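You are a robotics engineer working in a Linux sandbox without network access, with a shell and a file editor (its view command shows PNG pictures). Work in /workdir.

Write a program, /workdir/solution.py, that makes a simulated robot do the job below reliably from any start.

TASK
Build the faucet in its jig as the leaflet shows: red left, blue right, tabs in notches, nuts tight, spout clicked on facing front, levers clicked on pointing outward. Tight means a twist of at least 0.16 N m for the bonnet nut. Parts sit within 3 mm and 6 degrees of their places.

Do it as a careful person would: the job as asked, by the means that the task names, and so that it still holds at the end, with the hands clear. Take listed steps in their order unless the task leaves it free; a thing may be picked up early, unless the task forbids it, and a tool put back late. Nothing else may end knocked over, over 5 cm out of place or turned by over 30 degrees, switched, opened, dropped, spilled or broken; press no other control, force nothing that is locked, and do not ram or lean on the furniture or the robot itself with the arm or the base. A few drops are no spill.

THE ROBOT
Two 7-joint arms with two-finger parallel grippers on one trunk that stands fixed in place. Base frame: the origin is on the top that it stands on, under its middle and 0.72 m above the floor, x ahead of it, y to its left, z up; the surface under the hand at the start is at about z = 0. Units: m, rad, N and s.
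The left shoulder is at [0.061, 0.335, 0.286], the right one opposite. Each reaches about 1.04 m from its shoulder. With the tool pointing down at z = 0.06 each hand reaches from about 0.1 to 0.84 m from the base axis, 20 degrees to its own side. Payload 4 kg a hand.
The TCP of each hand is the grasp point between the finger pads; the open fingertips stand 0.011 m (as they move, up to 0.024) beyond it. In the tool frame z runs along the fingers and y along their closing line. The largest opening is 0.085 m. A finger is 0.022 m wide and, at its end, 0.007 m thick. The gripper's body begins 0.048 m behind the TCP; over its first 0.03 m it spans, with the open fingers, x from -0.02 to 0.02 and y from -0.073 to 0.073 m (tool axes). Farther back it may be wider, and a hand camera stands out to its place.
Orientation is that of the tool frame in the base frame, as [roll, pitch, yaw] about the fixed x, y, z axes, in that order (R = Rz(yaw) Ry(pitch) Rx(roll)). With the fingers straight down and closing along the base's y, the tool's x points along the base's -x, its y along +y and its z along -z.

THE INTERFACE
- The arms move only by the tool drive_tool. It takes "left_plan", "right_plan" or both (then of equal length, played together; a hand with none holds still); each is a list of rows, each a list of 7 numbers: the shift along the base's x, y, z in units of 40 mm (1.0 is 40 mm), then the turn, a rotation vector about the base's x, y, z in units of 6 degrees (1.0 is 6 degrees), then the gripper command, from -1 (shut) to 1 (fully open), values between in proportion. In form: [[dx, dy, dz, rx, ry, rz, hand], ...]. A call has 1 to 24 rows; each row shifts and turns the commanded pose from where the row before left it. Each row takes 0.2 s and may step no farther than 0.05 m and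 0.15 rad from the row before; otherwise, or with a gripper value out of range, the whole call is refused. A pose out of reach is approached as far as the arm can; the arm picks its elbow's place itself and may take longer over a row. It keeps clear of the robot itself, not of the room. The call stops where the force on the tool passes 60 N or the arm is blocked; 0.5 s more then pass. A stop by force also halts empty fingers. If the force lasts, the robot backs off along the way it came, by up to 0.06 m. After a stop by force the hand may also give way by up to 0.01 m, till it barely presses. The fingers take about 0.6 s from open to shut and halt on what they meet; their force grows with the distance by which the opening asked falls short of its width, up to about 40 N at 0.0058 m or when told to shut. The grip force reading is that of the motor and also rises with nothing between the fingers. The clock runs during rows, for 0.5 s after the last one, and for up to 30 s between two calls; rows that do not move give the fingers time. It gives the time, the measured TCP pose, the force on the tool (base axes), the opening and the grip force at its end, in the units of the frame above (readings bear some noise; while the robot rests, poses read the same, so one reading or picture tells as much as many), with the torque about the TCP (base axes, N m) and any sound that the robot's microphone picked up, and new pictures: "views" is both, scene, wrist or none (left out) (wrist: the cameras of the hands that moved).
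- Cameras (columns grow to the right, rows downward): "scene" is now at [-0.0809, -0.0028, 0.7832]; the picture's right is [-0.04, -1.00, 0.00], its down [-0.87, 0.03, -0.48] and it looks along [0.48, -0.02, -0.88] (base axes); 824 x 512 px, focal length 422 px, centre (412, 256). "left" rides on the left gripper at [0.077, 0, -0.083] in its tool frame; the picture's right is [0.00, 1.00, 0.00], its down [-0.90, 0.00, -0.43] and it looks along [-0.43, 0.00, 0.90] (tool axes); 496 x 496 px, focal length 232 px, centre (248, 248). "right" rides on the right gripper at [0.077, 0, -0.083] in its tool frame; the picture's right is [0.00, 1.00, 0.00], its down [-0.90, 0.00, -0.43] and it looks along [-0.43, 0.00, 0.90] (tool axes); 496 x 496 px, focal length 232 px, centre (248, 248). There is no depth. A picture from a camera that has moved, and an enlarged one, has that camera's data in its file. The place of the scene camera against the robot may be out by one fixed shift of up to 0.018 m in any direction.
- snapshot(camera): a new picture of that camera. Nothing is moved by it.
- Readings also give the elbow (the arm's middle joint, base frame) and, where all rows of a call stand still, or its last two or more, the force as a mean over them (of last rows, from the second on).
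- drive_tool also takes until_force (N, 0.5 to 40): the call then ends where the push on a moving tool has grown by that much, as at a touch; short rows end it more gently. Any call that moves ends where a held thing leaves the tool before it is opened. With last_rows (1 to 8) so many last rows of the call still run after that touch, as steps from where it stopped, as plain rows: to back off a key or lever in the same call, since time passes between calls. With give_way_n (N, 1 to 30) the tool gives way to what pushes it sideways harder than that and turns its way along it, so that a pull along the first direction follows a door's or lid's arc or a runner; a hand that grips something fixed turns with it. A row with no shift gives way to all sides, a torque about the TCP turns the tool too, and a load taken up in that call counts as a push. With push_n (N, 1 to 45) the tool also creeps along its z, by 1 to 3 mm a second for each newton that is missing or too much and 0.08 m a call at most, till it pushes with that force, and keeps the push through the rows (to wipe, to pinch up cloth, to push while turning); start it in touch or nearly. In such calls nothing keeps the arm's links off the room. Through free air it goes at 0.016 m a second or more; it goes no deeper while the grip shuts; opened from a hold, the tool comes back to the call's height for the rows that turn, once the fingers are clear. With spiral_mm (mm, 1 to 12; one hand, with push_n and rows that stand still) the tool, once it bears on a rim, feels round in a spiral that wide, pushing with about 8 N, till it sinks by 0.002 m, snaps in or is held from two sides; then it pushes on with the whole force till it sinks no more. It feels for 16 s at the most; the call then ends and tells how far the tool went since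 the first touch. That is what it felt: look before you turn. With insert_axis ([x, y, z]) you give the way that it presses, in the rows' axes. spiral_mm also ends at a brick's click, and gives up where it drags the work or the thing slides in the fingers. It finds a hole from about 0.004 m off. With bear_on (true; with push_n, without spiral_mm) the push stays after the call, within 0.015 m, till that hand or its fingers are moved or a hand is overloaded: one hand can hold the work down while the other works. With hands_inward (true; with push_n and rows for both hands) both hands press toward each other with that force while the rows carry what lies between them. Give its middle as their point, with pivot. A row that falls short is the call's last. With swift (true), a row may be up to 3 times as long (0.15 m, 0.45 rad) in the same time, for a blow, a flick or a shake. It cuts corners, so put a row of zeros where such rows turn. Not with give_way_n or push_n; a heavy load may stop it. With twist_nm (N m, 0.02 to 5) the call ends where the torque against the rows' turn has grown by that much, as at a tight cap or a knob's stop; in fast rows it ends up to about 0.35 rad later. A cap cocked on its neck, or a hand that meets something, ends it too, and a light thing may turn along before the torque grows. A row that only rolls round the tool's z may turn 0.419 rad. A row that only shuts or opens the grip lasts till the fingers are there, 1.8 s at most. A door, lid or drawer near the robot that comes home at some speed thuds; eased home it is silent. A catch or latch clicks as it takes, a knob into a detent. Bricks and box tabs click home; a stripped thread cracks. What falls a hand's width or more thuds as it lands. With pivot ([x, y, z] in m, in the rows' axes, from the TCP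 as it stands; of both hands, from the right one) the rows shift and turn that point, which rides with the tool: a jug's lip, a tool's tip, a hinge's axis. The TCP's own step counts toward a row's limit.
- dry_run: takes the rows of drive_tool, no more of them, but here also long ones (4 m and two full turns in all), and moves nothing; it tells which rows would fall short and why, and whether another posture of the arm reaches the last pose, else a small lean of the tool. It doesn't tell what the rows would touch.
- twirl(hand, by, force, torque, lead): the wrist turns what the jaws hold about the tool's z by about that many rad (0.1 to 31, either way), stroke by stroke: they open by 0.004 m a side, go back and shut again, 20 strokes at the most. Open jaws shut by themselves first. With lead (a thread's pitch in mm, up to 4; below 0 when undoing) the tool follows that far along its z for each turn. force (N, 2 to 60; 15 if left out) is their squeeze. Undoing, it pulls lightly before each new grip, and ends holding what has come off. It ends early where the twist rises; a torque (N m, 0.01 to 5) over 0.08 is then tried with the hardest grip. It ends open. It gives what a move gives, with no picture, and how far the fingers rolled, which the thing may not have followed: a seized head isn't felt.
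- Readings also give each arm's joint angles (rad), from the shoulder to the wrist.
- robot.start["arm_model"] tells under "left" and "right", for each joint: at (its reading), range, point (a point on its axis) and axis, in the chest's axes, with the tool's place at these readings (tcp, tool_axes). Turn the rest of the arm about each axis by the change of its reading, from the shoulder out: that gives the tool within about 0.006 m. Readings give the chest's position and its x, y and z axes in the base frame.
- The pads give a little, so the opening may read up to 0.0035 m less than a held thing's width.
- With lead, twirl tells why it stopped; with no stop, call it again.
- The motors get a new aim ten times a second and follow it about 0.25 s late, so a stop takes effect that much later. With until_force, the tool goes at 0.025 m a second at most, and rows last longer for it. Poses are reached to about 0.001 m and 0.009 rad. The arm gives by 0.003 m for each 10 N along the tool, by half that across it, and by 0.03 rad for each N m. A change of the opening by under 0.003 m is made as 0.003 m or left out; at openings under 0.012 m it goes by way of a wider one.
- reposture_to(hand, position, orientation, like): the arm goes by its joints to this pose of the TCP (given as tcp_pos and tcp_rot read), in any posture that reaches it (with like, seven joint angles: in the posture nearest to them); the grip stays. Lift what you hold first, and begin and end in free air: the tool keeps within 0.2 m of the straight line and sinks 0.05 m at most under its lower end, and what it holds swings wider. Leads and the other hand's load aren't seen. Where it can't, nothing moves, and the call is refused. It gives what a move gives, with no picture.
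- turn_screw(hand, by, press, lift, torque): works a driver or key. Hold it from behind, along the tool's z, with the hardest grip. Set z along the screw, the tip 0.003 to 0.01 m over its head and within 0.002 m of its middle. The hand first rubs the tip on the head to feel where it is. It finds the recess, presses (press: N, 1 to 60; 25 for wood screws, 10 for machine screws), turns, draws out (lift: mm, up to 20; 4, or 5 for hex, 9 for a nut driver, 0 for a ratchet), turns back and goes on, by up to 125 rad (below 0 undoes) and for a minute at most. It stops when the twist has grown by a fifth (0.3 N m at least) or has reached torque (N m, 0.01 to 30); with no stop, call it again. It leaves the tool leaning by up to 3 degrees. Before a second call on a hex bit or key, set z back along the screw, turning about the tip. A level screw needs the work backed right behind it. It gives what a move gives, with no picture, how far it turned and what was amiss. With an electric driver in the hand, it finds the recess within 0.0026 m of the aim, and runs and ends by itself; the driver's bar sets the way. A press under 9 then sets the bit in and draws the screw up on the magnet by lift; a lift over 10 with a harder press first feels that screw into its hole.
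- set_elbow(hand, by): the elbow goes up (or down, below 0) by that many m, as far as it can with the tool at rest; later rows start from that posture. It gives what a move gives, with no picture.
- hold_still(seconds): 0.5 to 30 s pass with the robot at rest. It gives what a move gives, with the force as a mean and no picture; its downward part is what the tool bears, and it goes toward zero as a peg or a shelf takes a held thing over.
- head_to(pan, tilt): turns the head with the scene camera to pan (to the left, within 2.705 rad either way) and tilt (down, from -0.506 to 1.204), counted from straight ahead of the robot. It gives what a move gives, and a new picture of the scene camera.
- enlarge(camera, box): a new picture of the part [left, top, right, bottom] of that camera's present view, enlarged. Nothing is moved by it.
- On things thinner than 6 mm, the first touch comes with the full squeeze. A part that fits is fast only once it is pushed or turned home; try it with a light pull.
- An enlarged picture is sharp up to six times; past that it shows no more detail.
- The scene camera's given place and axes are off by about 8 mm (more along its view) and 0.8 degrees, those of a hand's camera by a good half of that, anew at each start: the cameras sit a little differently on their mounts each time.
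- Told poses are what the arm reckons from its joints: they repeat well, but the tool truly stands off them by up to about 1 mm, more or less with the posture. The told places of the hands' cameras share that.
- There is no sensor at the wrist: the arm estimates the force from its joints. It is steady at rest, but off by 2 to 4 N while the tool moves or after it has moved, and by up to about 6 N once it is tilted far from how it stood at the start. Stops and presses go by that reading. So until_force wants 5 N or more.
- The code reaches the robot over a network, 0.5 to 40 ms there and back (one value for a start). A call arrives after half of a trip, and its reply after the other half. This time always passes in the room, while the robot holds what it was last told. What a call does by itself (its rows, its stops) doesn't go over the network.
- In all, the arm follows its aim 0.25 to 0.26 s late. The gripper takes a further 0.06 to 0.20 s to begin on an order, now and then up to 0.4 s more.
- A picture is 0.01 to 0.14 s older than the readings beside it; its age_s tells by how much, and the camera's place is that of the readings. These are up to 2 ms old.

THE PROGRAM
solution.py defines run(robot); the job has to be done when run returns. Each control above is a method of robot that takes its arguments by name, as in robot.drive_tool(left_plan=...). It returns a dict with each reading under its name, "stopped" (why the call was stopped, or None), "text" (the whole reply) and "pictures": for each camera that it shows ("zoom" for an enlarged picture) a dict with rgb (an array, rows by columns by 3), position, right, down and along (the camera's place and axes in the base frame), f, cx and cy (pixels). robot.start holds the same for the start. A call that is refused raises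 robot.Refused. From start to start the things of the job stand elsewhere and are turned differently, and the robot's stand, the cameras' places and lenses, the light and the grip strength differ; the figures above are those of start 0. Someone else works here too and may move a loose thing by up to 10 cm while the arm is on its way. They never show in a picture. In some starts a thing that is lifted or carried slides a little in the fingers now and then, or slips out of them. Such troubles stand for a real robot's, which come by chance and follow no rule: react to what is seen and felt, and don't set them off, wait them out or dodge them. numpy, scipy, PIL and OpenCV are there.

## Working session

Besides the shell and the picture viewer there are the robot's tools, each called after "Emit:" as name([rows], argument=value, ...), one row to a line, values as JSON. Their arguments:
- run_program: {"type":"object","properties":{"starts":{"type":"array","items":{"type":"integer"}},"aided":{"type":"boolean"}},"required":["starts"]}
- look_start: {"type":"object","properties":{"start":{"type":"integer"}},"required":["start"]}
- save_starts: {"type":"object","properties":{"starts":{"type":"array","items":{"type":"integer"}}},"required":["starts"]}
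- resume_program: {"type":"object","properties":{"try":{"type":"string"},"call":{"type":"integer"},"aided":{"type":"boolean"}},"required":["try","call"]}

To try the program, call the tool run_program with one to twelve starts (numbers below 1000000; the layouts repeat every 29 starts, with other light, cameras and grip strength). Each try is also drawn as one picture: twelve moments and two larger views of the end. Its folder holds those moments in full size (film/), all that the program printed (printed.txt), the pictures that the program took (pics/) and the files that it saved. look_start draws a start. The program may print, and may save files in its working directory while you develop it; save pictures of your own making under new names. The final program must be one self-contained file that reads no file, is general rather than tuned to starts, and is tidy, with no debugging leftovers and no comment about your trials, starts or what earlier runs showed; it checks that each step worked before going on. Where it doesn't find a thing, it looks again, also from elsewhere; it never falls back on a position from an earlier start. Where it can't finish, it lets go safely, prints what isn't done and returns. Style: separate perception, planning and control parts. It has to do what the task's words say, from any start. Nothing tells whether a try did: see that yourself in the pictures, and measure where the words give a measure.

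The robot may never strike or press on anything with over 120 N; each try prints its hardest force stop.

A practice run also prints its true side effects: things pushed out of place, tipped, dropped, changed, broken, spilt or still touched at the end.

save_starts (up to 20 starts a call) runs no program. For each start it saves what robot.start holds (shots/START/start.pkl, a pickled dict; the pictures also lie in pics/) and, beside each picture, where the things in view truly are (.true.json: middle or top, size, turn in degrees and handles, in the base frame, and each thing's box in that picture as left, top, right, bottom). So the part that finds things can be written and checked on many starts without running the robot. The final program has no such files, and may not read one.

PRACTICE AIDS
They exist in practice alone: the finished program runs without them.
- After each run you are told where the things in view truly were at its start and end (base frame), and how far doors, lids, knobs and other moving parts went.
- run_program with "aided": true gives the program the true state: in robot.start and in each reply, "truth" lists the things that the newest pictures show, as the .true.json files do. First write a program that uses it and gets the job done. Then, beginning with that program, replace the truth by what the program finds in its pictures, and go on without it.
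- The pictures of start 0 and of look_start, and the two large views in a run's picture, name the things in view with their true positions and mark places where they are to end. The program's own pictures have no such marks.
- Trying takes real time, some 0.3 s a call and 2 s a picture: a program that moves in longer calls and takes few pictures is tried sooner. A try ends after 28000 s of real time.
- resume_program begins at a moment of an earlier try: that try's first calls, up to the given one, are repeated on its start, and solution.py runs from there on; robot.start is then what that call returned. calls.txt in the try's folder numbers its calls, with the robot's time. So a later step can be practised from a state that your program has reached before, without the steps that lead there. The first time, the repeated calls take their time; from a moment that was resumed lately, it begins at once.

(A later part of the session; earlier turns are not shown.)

```bash
cd /workdir; sed -n 1,330p src/c_perception.py
```

```text
# ======================================================================================
# Perception: the shapes are searched for in pictures, then fitted to the edges there.
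# ======================================================================================

LEAST_QUALITY = 0.28     # a fit that scores less is not taken for the part


class Lens:
    """What is learnt about a camera: how it sits on its mount, and its colour cast."""

    def __init__(self):
        self.offset = np.eye(4)
        self.gains = np.ones(3, np.float32)


class View:
    """A picture with its camera's data. `hand` is the gripper that may hide things in it."""

    def __init__(self, picture, lens, hand=None):
        self.rgb, self.lens, self.hand = picture['rgb'], lens, hand
        self.told = shift(*np.multiply(picture['position'], 1000))
        self.told[:3, :3] = np.transpose([picture['right'], picture['down'], picture['along']])
        self.focal = picture['f']
        self.centre = np.array([picture['cx'], picture['cy']]) - 0.5

    @property
    def pose(self):
        return self.told @ self.lens.offset

    @property
    def eye(self):
        return self.pose[:3, 3]

    def project(self, points):
        local = apply(inverse(self.pose), points)
        return self.focal * local[..., :2] / np.maximum(local[..., 2:], 1) + self.centre

    def covers(self, points, margin=2):
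        pixels = self.project(points)
        return ((pixels > margin) & (pixels < np.array(self.rgb.shape[1::-1]) - 1 - margin)).all(-1)

    def on_level(self, pixels, height):
        """Where the rays through these pixels reach that height."""
        flat = (np.asarray(pixels) - self.centre) / self.focal
        rays = flat @ self.pose[:3, :2].T + self.pose[:3, 2]
        return self.eye + rays * (height - self.eye[2]) / np.minimum(rays[..., 2:], -1e-3)

    def pixel_size(self, point):
        return apply(inverse(self.pose), point)[2] / self.focal

    def reduced(self, factor):
        """This view with coarser pixels."""
        if factor <= 1:
            return self
        view = View.__new__(View)
        view.lens, view.hand, view.told = self.lens, self.hand, self.told
        view.rgb = cv2.resize(self.rgb, None, fx=1 / factor, fy=1 / factor, interpolation=cv2.INTER_AREA)
        view.focal, view.centre = self.focal / factor, (self.centre + 0.5) / factor - 0.5
        return view

    def gradients(self):
        """Products xx, xy and yy of the relative colour gradient."""
        image = cv2.GaussianBlur(np.log(self.rgb.astype(np.float32) + 25), (0, 0), 0.8)
        gx, gy = (cv2.Scharr(image, -1, *order, scale=1 / 32) for order in ((1, 0), (0, 1)))
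        return np.dstack([(gx * gx).mean(2), (gx * gy).mean(2), (gy * gy).mean(2)])

    def materials(self):
        """For each material, how well each pixel fits it."""
        image = cv2.GaussianBlur(self.rgb.astype(np.float32), (0, 0), 0.6) * self.lens.gains + 6
        red, green, blue = np.moveaxis(image, 2, 0)
        warmth = (red - blue) / (red + blue)
        level = cv2.resize(image.max(2), (16, 16), interpolation=cv2.INTER_AREA)
        level = image.max(2) / np.percentile(level, 25)
        maps = np.zeros((9,) + red.shape, np.float32)
        maps[RED] = ramp(red / green, 1.7, 2.1) * ramp(green / blue, 1.9, 1.6)
        maps[BLUE] = ramp(warmth, -0.1, -0.22)
        maps[BRASS] = ramp(green / blue, 1.6, 2.05) * ramp(red / green, 2.6, 2.0)
        maps[WHITE] = ramp(level, 1.15, 1.6) * ramp(image.min(2), 135, 180) * ramp(warmth, 0.15, 0.1)
        maps[DARK] = ramp(level, 0.8, 0.5)
        maps[STEEL] = np.maximum(ramp(warmth, 0.03, 0.08), maps[WHITE]) * ramp(warmth, 0.26, 0.20)
        maps[MAT] = ramp(np.abs(warmth), 0.16, 0.08) * ramp(image.max(2), 200, 160)
        maps[WOOD] = ramp(warmth, 0.1, 0.2)
        return maps


def sample(image, pixels):
    pixels = np.asarray(pixels, np.float32)
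    if not pixels.size:
        return np.zeros(pixels.shape[:-1] + image.shape[2:], image.dtype)
    return cv2.remap(image, pixels[..., 0], pixels[..., 1], cv2.INTER_LINEAR)


def edge_strength(gradients, nx, ny):
    """The gradient across an edge with this normal, less that along it."""
    xx, xy, yy = np.moveaxis(gradients, -1, 0)
    across = xx * nx * nx + 2 * xy * nx * ny + yy * ny * ny
    return np.sqrt(np.maximum(across - 2 * (xx + yy - across), 0))


def saturate(strength, half):
    return strength ** 2 / (strength ** 2 + half ** 2)


def pick_evenly(weights, count):
    """Indices drawn evenly by weight, and the weight that each stands for."""
    total = np.cumsum(weights)
    if not len(total) or total[-1] <= 0:
        return np.zeros(0, int), np.zeros(0)
    drawn = np.searchsorted(total, (np.arange(count) + (np.arange(count) * 0.618) % 1) * total[-1] / count)
    index, times = np.unique(drawn, return_counts=True)
    return index, times * total[-1] / count


def in_sight(points, view, blockers):
    seen = view.covers(points)
    for thing in [*blockers, *([view.hand] if view.hand else [])]:
        seen[seen] = ~thing.hides(points[seen], view.eye)
    return seen


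class Outline:
    """The edges of a thing that a view should show: points of its frame, normals and weights."""

    def __init__(self, thing, view, blockers=(), count=300):
        edges = thing.shape.edges
        eye = apply(inverse(thing.pose), view.eye)
        rays = unit(edges[:, :3] - eye)
        first, second = dot(edges[:, 6:9], rays) < 0, dot(edges[:, 10:13], rays) < 0
        rim = first != second
        keep = rim | (first & thing.shape.creases)
        edges, rays, rim = edges[keep], rays[keep], rim[keep]
        normals = np.cross(edges[:, 3:6], rays)
        lengths = np.linalg.norm(normals, axis=1)
        smooth = ~thing.shape.creases[keep]
        normals[smooth] = edges[smooth, 6:9] + edges[smooth, 10:13]
        facing = np.maximum(dot(edges[:, 6:9], unit(UP @ thing.pose[:3, :3] - rays)),
                            dot(edges[:, 10:13], unit(UP @ thing.pose[:3, :3] - rays)))
        steel = (edges[:, 9] == STEEL) & (edges[:, 13] == STEEL)
        clarity = np.where(steel & (facing < 0.7), 0.4, 1.0)
        clarity[~rim & (dot(edges[:, 6:9], edges[:, 10:13]) > 0.6) & (edges[:, 9] == edges[:, 13])] *= 0.5
        index, weights = pick_evenly(lengths * clarity, count)
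        points = apply(thing.pose, edges[index, :3])
        seen = ~thing.hides(points, view.eye)
        self.whole = weights[seen].sum()
        seen[seen] = in_sight(points[seen], view, blockers)
        index = index[seen]
        self.points, self.weights, self.normals = edges[index, :3], weights[seen], unit(normals[index])

    def in_picture(self, pose, view):
        """Pixels of the points, and the edges' normals there."""
        pixels = view.project(apply(pose, self.points))
        rays = unit(self.points - apply(inverse(pose), view.eye))
        along = view.project(apply(pose, self.points + 0.1 * np.cross(self.normals, rays))) - pixels
        return pixels, unit(along[:, ::-1] * [1, -1])


def edge_offsets(view, pixels, normals, reach):
    """For each point: how far along its normal a picture edge lies, and how sure that is."""
    steps = np.arange(-np.ceil(2.5 * reach) - 1, np.ceil(2.5 * reach) + 2)
    profile = edge_strength(sample(view.gradients, pixels[:, None] + steps[:, None] * normals[:, None]),
                            normals[:, :1], normals[:, 1:])
    before, peak, after = profile[:, :-2], profile[:, 1:-1], profile[:, 2:]
    offsets = steps[1:-1] + 0.5 * (after - before) / np.maximum(2 * peak - before - after, 1e-6)
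    votes = ((peak > before) & (peak >= after)) * saturate(peak, 0.025)
    votes = votes * np.exp(-0.5 * np.minimum(np.abs(offsets) / reach, 10) ** 2)
    total = votes.sum(1)
    return (votes * offsets).sum(1) / (total + 1e-9), total / (total + 0.15), votes.max(1)


def fit(thing, views, spread, blockers=(), start=2.0, axes=np.eye(4), lens=None, landmark=False):
    """Move a thing till its outline lies on the edges in the views; tell what share was met.

    spread gives the prior's widths for three shifts and three turns along the given axes, and
    start how far off the outline may be. With a lens, its offset on the mount is fitted too.
    The size is left a little free, so that a blurred edge is not taken for a change of depth.
    Two views may each slip a little, as the arm is not just where it says; a landmark sets them right.
    """
    pivot = placed(axes, thing.middle)
    local, first_offset = inverse(pivot) @ thing.pose, lens.offset if lens else None
    pair = [(view, view.centre, view.pixel_size(thing.middle)) for view in views if len(views) == 2]
    widths = np.r_[spread, 0.15, [5, 5, 5, 0.7, 0.7, 0.7] if lens else [0.5, 0.5] * len(pair)]
    change = np.zeros(len(widths))

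    def put(values):
        size = np.diag([1 + values[6] / thing.shape.radius] * 3 + [1])
        thing.pose = pivot @ shift(*values[:3]) @ turn(*values[3:6]) @ size @ local
        if lens:
            lens.offset = first_offset @ shift(*values[7:10]) @ turn(*values[10:])
        for (view, centre, pixel), slip in zip(pair, values[7:].reshape(-1, 2)):
            view.centre = centre + slip / pixel

    for reach in np.geomspace(start, 0.3, 4):
        drawn = [(view, Outline(thing, view, blockers)) for view in views]
        outlines = [(view, outline) for view, outline in drawn if len(outline.points) > 5]
        for _ in range(4 if outlines else 0):
            seen = [outline.in_picture(thing.pose, view) for view, outline in outlines]
            offsets, weights, slopes = [], [], []
            for (view, outline), (pixels, normals) in zip(outlines, seen):
                width = max(reach / view.pixel_size(thing.middle), 1.0)
                offset, sure, _ = edge_offsets(view, pixels, normals, width)
                offsets.append(offset)
                weights.append(sure * outline.weights / 4 / width ** 2)
            for probe in np.eye(len(widths)) * 0.05:
                put(change + probe)
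                slopes.append(np.concatenate([
                    dot(view.project(apply(thing.pose, outline.points)) - pixels, normals) / 0.05
                    for (view, outline), (pixels, normals) in zip(outlines, seen)]))
            offsets, weights, slopes = np.concatenate(offsets), np.concatenate(weights), np.array(slopes)
            change = change + np.linalg.solve(slopes * weights @ slopes.T + np.diag(widths ** -2.0),
                                              slopes @ (weights * offsets) - change / widths ** 2)
            put(change)
    share = support(thing, drawn, 0 if lens else 0.4)
    change[6:7 if lens or landmark else None] = 0
    put(change)
    return share


def support(thing, outlines, least_shown=0.4):
    """The share of a thing's outline that lies on picture edges; less, if little of it is in sight.

    The direction in which the share is least counts, so that a long straight edge fools nothing.
    """
    met, total, angles = 0.0, 1e-6, np.radians(around(12, 180))
    for view, outline in outlines:
        pixels, normals = outline.in_picture(thing.pose, view)
        votes = edge_offsets(view, pixels, normals, max(0.4 / view.pixel_size(thing.middle), 1.0))[2]
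        facing = outline.weights[:, None] * (normals @ [np.cos(angles), np.sin(angles)]) ** 2
        met += outline.weights.sum() * np.min(votes @ facing / (facing.sum(0) + 1e-3))
        total += outline.weights.sum()
    return met / max(total, least_shown * sum(outline.whole for _, outline in outlines))


class Skin:
    """The faces of a thing that a view should show, with their materials."""

    def __init__(self, thing, view, blockers=(), count=40):
        faces = thing.shape.faces
        rays = unit(faces[:, :3] - apply(inverse(thing.pose), view.eye))
        areas, normals = -dot(faces[:, 3:6], rays), unit(faces[:, 3:6])
        mirrored = (rays - 2 * dot(rays, normals)[:, None] * normals) @ thing.pose[2, :3]
        areas = np.maximum(areas, 0) * ((faces[:, 6] != STEEL) | (mirrored > 0.3))
        drawn = [pick_evenly(areas * (faces[:, 6] == material), count) for material in range(RED, WOOD + 1)]
        index, weights = (np.concatenate(column) for column in zip(*drawn))
        seen = in_sight(apply(thing.pose, faces[index, :3]), view, [thing, *blockers])
        self.points, self.weights = faces[index[seen], :3], weights[seen]
        self.materials = faces[index[seen], 6].astype(int)


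class Evidence:
    """A view at a coarser scale, as maps of materials and of edges in eight directions."""
    PAD = 60

    def __init__(self, view, point, pixel):
        self.view = view.reduced(pixel / view.pixel_size(point))
        edges = [saturate(edge_strength(self.view.gradients, np.cos(a), np.sin(a)), 0.035)
                 for a in np.radians(around(8, 180), dtype=np.float32)]
        edges = [cv2.GaussianBlur(edge, (0, 0), 0.9) for edge in edges]
        self.maps = np.pad(np.r_[self.view.materials(), edges], ((0, 0), (self.PAD,) * 2, (self.PAD,) * 2))

    def read(self, channels, pixels, moves):
        """Map values at the pixels (rows) for each move of all of them (columns)."""
        _, height, width = self.maps.shape
        moves = np.round(np.clip(moves, -self.PAD, self.PAD)).astype(int) @ [1, width]
        cells = np.round(pixels + self.PAD).astype(int) @ [1, width] + channels * height * width
        return self.maps.take(cells[:, None] + moves, mode='clip')


def likeness(thing, evidence, moves, blockers=()):
    """How well edges and materials match for each move of a thing, each from 0 to 1."""
    edge_sum, edge_weight = np.zeros(len(moves)), 1e-6
    skin_sum, skin_weight = np.zeros((WOOD + 1, len(moves))), np.zeros(WOOD + 1)
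    for item in evidence:
        view = item.view
        steps = view.project(thing.middle + moves) - view.project(thing.middle)
        outline, skin = Outline(thing, view, blockers, 110), Skin(thing, view, blockers, 30)
        pixels, normals = outline.in_picture(thing.pose, view)
        channels = WOOD + 1 + np.round(heading(normals) / 22.5).astype(int) % 8
        edge_sum += outline.weights.astype(np.float32) @ item.read(channels, pixels, steps)
        edge_weight += outline.weights.sum()
        shares = (skin.materials == np.arange(WOOD + 1)[:, None]) * skin.weights
        skin_sum += shares.astype(np.float32) @ item.read(
            skin.materials, view.project(apply(thing.pose, skin.points)), steps)
        skin_weight += shares.sum(1)
    say = np.minimum(skin_weight / (40 * len(evidence)), 1)
    say[[DARK, STEEL]] *= 0.5
    matches = 0.1 + 0.9 * skin_sum / (skin_weight[:, None] + 1e-6)
    return edge_sum / edge_weight, np.exp((say @ np.log(matches) + 0.1 * np.log(0.5)) / (say.sum() + 0.1))


def search(shape, poses, evidence, moves, blockers=(), least_rise=lambda thing: -np.inf):
    """Try each pose with each move; give the poses' best places as things, best first."""
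    found = []
    for pose in poses:
        edges, skin = likeness(Thing(shape, pose), evidence, moves, blockers)
        scores = edges * skin * (moves[:, 2] > least_rise(Thing(shape, pose)))
        found.append((scores.max(), Thing(shape, shift(*moves[scores.argmax()]) @ pose)))
    return [thing for _, thing in sorted(found, key=lambda item: -item[0])]


def grid(radius, step, heights=(0,)):
    """Moves that fill a disc, at each of some heights."""
    line = np.arange(-(radius // step), radius // step + 1) * step
    moves = np.array(list(itertools.product(line, line, heights)), float)
    return moves[np.hypot(moves[:, 0], moves[:, 1]) <= radius]


def overlap(first, second, depth=1.8):
    """Whether two things would stand in each other by more than that depth."""
    apart = np.linalg.norm(first.middle - second.middle)
    if apart > first.shape.radius + second.shape.radius:
        return False
    if apart + abs(first.shape.radius - second.shape.radius) < 4:
        return True
    return sum(np.sum(a.distance(b.points, 0.0) < -depth) for a, b in ((first, second), (second, first))) > 14


def quality(thing, views, blockers=()):
    """How well a thing shows in the views just where it is said to be, from 0 to 1."""
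    evidence = [Evidence(view, thing.middle, 0.5) for view in views]
    skin = likeness(thing, evidence, np.zeros((1, 3)), blockers)[1][0]
    return np.sqrt(skin) * support(thing, [(view, Outline(thing, view, blockers)) for view in views])


def could_lie(world, thing, others, leeway):
    """Whether a thing would rest on something and stand in nothing, give or take."""
    if world.is_on_post(thing.pose):
        return True
```

```bash
cd /workdir; sed -n 330,580p src/c_perception.py
```

```text
        return True
    others, points = [other for other in others if other is not world.leaflet], thing.points
    gap = min(-world.sinking(thing), *(other.distance(points).min() for other in others))
    return gap < 3 * leeway and not any(overlap(thing, other, leeway) for other in others)


def locate(world, kind, views, poses, radius, heights, others):
    """The best fit of a kind of part near the poses and among the other things, as (quality, part)."""
    if not views:
        return 0.0, None
    pixel = max(0.6, kind.shape.radius / 50)
    heights, depth = (heights, 3) if len(views) > 1 else ([0], 0.5)
    evidence = [Evidence(view, apply(poses[0], kind.shape.middle), pixel) for view in views]
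    found = search(kind.shape, poses, evidence, grid(radius, max(1.5 * pixel, radius / 12), heights),
                   others if radius < 5 else (), lambda thing: world.sinking(thing, -radius - 2) - 4.2)
    best = 0.0, None
    for thing in itertools.islice((t for t in found[:10] if could_lie(world, t, others, 3.5)), 3):
        part = Part(kind, thing.pose)
        share = fit(part, views, [3, 3, depth, 6, 6, 10], others, start=2.5 * pixel)
        sinking = world.sinking(part, -6)
        if sinking > 2.5:
            back = views[0].eye + views[-1].eye - 2 * part.middle
            part.pose = shift(*back * (sinking - 0.5) / back[2]) @ part.pose
            share = fit(part, views, [2, 2, 0.2, 3, 3, 5], others, start=1.5)
        if lean(part.pose) < 10:
            upright = Part(kind, placed(levelled(part.pose), 0))
            upright.pose[:3, 3] = part.middle - upright.middle
            upright_share = fit(upright, views, [2, 2, depth, 0.05, 0.05, 5], others, start=1.0)
            if upright_share > 0.93 * share:
                part, share = upright, upright_share
        share *= np.sqrt(likeness(part, evidence, np.zeros((1, 3)), others)[1][0])
        if share > best[0] and could_lie(world, part, others, 2):
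            best = share, part
    return best


def measure(world, part, views):
    """Fit a loose part in close views, in ever less common attitudes; tell whether it is there."""
    kind, others = part.kind, world.things(but=part)
    nudges = [turn(*vector) for vector in itertools.product(range(-24, 25, 12), repeat=3)]
    share, best = 0.0, part
    for attitudes_, radius in ((kind.rests, 9), (kind.rests + kind.tumbles, 20), (None, 9)):
        near = part if attitudes_ else best
        poses = [placed(pose, near.middle - pose[:3, :3] @ kind.shape.middle)
                 for pose in [near.pose, *(attitudes_ or nudges @ near.pose)]]
        seen = locate(world, kind, views, poses, radius, np.arange(-12, 13, 2.4), others)
        share, best = seen if seen[0] > share + 0.01 else (share, best)
        if share > 0.55:
            break
    if share > 1.1 * LEAST_QUALITY:
        part.pose = best.pose
    return share > 1.1 * LEAST_QUALITY


def find_board(world, views, radius, yaws, pixel):
    """Search for the board with its jig round its present pose; tell how well it matches."""
    kit = joined(world.board, world.fixtures, world.body)
    evidence = [Evidence(view, kit.middle, pixel) for view in views]
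    kit = search(kit.shape, [kit.pose @ turn(z=yaw) for yaw in yaws], evidence, grid(radius, 1.5 * pixel))[0]
    fit(kit, views, [10, 10, 0.01, 0.01, 0.01, 3], start=2 * pixel)
    world.put_board(kit.pose)
    return likeness(kit, evidence, np.zeros((1, 3)))[1][0]


def balance_colours(world, views):
    """Set the lens's gains so that the mat is grey."""
    spots = apply(world.board.pose, grid(340, 15) + [0, 0, MAT_TOP])
    spots = spots[world.floor(spots) > 0]
    colours = 1.0 + np.concatenate([sample(view.rgb, view.project(spots)[None])[0][view.covers(spots)]
                                    for view in views])
    views[0].lens.gains = (1 / np.median(colours / colours.mean(1, keepdims=True), axis=0)).astype(np.float32)


def calibrate(world, close_views, wide_views):
    """Fit the camera's offset on its mount together with the body, then the board; tell how well."""
    lens, body = close_views[0].lens, world.body
    rows, moves = [], []
    for view in close_views:
        found = search(body.shape, [body.pose], [Evidence(view, body.middle, 0.8)], grid(24, 1.2))[0]
        ray = body.middle - view.eye
        rows.append(np.c_[np.eye(2), -np.c_[np.eye(2), -ray[:2] / ray[2]] @ view.pose[:3, :3]])
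        moves.append((found.middle - body.middle)[:2])
    rows, moves = np.concatenate(rows), np.concatenate(moves)
    errors = np.linalg.solve(rows.T @ rows + 0.02 * np.eye(5), rows.T @ moves)
    body.pose, lens.offset = shift(*errors[:2]) @ body.pose, lens.offset @ shift(*errors[2:])
    for start in (3, 1):
        share = fit(body, close_views + wide_views, [3, 3, 0.3, 0.05, 0.05, 2], start=start, lens=lens)
    world.put_board(levelled(placed(body.pose, body.pose[:3, 3] * [1, 1, 0])) @ inverse(JIG), with_body=False)
    board = joined(world.board, world.fixtures)
    fit(board, wide_views, [2, 2, 0.01, 0.01, 0.01, 1.5], [body], start=4)
    world.put_board(board.pose, with_body=False)
    return share


def align_lens(world, view, seeming):
    """Fit a camera's offset on its mount to the measured board, which seemed to have another pose."""
    view.lens.offset = inverse(view.told) @ world.board.pose @ inverse(seeming) @ view.told
    for start in (6, 3):
        fit(joined(world.board, world.fixtures, world.body), [view], [0.01] * 6, start=start, lens=view.lens)


def unexplained(view, world, found, on_fixtures):
    """A mask of the pixels that show none of the known things, nor the board's rim.

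    With on_fixtures, only the outline of the jig and the holders is left out.
    """
    mask = np.ones(view.rgb.shape[:2], np.uint8)
    for thing in [*world.things(but=world.fixtures if on_fixtures else None), *found, view.hand]:
        for (solid, _), cloud in zip(thing.shape.pieces, thing.shape.clouds):
            cloud = apply(thing.pose, cloud).reshape(solid.grid.shape)
            bends = [cloud[:, k:k + 5] for k in range(0, cloud.shape[1] - 1, 4)]
            for piece in bends if solid.half else [cloud]:
                piece = piece[(piece - view.eye) @ view.pose[:3, 2] > 45]
                if len(piece) > 2:
                    cv2.fillConvexPoly(mask, cv2.convexHull(view.project(piece).astype(np.int32)), 0)
    for thing in (world.board, world.fixtures):
        edges = thing.shape.edges[thing.shape.creases]
        ends = apply(thing.pose, edges[:, None, :3] + edges[:, None, 3:6] * [[-0.5], [0.5]])
        cv2.polylines(mask, view.project(ends[view.covers(ends).any(1)]).astype(np.int32), False, 0, 2)
    return cv2.erode(mask, np.ones((5, 5), np.uint8))


def leads(world, colour, views, masks, count, level=28):
    """The places on the table at which the views show most of a colour that no known thing accounts for.

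    Steel mirrors what is round it, so for steel any edge counts.
    """
    square = np.array([[0, 0], [0, 1], [1, 0], [1, 1]])
    corners = np.concatenate([view.on_level(square * view.rgb.shape[1::-1], level) for view in views])
    low, high = np.clip([corners.min(0), corners.max(0)], [-200, -550, 0], [950, 550, 0])
    cells = np.dstack([*np.meshgrid(np.arange(low[0], high[0], 1.5), np.arange(low[1], high[1], 1.5))])
    cells = np.dstack([cells, np.full(cells.shape[:2], level)])
    total, seen = np.zeros(cells.shape[:2], np.float32), np.full(cells.shape[:2], 0.3, np.float32)
    for view, mask in zip(views, masks):
        if colour == STEEL:
            signs = ramp(np.sqrt(view.gradients[..., 0] + view.gradients[..., 2]), 0.03, 0.09)
        else:
            signs = view.materials()[colour]
        total += sample(signs * mask, view.project(cells))
        seen += view.covers(cells)
    strength = cv2.GaussianBlur(total / seen, (0, 0), 7 if colour == STEEL else 4)
    strength *= (np.abs(apply(inverse(world.board.pose), cells)[..., :2] - [0, -90]) < [425, 250]).all(-1)
    places = []
    while len(places) < count and strength.max() > 0.03:
        place = cells.reshape(-1, 3)[strength.argmax()]
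        strength[np.linalg.norm(cells - place, axis=2) < 26] = 0
        places.append(place)
    return places


def best_pair(views, point):
    """Of the views that show a point, the two that show it best and from different sides."""
    def badness(view):
        hidden = view.hand.hides(point[None], view.eye)[0]
        return np.linalg.norm(view.eye - point) / 300 + (not view.covers(point, 35)) + 2 * hidden

    def sameness(view):
        return ramp(angle_between(view.eye - point, views[0].eye - point), 20, 0)

    views = sorted([view for view in views if view.covers(point)], key=badness)
    return views[:1] + sorted(views[1:], key=lambda view: badness(view) + sameness(view))[:1]


def still_there(world, views, part):
    """Whether wide views show a part where it was last seen, as far as they can tell."""
    pair = best_pair(views, part.middle)
    share, _ = locate(world, part.kind, pair, [part.pose], 2, [0], world.things(but=part))
    return not pair or share > 0.8 * LEAST_QUALITY


def spot_parts(world, views, wanted, fallen=False):
    """Find the wanted kinds of part in wide views; give those found.

    The board's holders are looked at first. With `fallen`, the parts may lie in any attitude,
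    with their colour hidden, and on the jig too.
    """
    wanted, found = list(wanted), []

    def is_new(part):
        phantoms = [phantom for phantom in world.phantoms if phantom.kind is part.kind]
        return not any(overlap(part, other) for other in found + phantoms)

    def accept(candidates):
        for share, part in sorted(candidates, key=lambda item: -item[0]):
            if share > LEAST_QUALITY and part.kind in wanted and is_new(part):
                found.append(part)
                wanted.remove(part.kind)

    def in_holder(kind, holder):
        pose = world.board.pose @ holder
        pair = best_pair(views, apply(pose, kind.shape.middle))
        share, part = locate(world, kind, pair, [pose], 2, [0], world.things())
        return (share, part) if part and np.linalg.norm(part.pose[:3, 3] - pose[:3, 3]) < 4 else (0, None)

    def at_lead(kind, place):
        poses = [world.resting(kind.shape, pose, place) for pose in kind.rests + kind.tumbles * fallen]
        on_jig = fallen and world.fixtures.distance(place[None])[0] < 15
        return locate(world, kind, best_pair(views, place), poses, 6 + 0.6 * kind.shape.radius,
                      np.arange(-12, 65 if on_jig else 13, 4), world.things() + found)

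    accept([in_holder(kind, holder) for kind in dict.fromkeys(wanted) for holder in kind.holders])
    for colours in ((RED, BLUE, BRASS, WHITE), (STEEL,), (STEEL,)):
        masks = [unexplained(view, world, found, fallen) for view in views] if wanted else []
        candidates = []
        for colour in colours:
            sought = [kind for kind in wanted if kind.colour == colour or fallen and colour == STEEL]
            count = len(sought) + 1 + (colour == STEEL) + fallen
            places = leads(world, colour, views, masks, count) if sought else []
            candidates += [at_lead(kind, place) for place in places for kind in dict.fromkeys(sought)]
        accept(candidates)
    return found


def refit_body(world, views, but=None):
    """Fit the body with what is mounted on it, as it can shift a little in the jig."""
    faucet = joined(world.body, *[part for part in world.mounted if part is not but])
    others = [thing for thing in [*world.loose, but] if thing]
    share = fit(faucet, views, [1, 1, 0.1, 0.02, 0.02, 0.7], others, start=1.5, landmark=True)
    world.put_body(faucet.pose)
    return share


def slid_things(part, views, width):
    """The part as it may have slid, swung or spun between the pads, best match first."""
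    pinch, found = views[0].hand.pose @ shift(z=fingertip(width) - 8), []
    evidence = [Evidence(view, part.middle, max(0.4, part.shape.radius / 90)) for view in views]
    pad = apply(pinch, list(itertools.product((-8, 0, 8), [width / 2 - 1], range(-26, 8, 3))))
    steps = np.array(list(itertools.product(np.arange(-3, 3.1, 0.75), [0], np.arange(-6, 6.1, 0.75))))
    changes = [(swing, 0) for swing in np.arange(-45.5, 46, 3.5)] + [(0, spin) for spin in range(-18, 19, 4)]
    slides = (0, -12, 12, -24, 24) if len(views) > 1 else (0, 10)
    for (swing, spin), slide in itertools.product(changes, slides):
        swung = pinch @ turn(y=swing) @ shift(z=slide)
        thing = Thing(part.shape, swung @ inverse(pinch) @ part.pose @ turn(z=spin))
        if thing.distance(pad).min() < 5:
            moves = steps @ swung[:3, :3].T
            scores = likeness(thing, evidence, moves)[0] * (1 - abs(slide) / 300 - abs(swing) / 400)
            found.append((scores.max(), Thing(part.shape, shift(*moves[scores.argmax()]) @ thing.pose)))
    return [thing for _, thing in sorted(found, key=lambda item: -item[0])]


def fit_in_hand(part, views, width):
    """Fit a held part; tell how well it shows. Only edges count, as the hand's shadow changes the colours."""
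    tool, others = views[0].hand.pose, slid_things(part, views, width)[:4]
    share = fit(part, views, [0.7, 0.3, 1.2, 1.0, 2.5, 1.5], start=1.2, axes=tool)
    for slid in others:
        slid_share = fit(slid, views, [1.5, 0.3, 3, 1.0, 4, 3], start=1.2, axes=tool) - 0.06
        if slid_share > share:
            part.pose, share = slid.pose, slid_share
    return share
```

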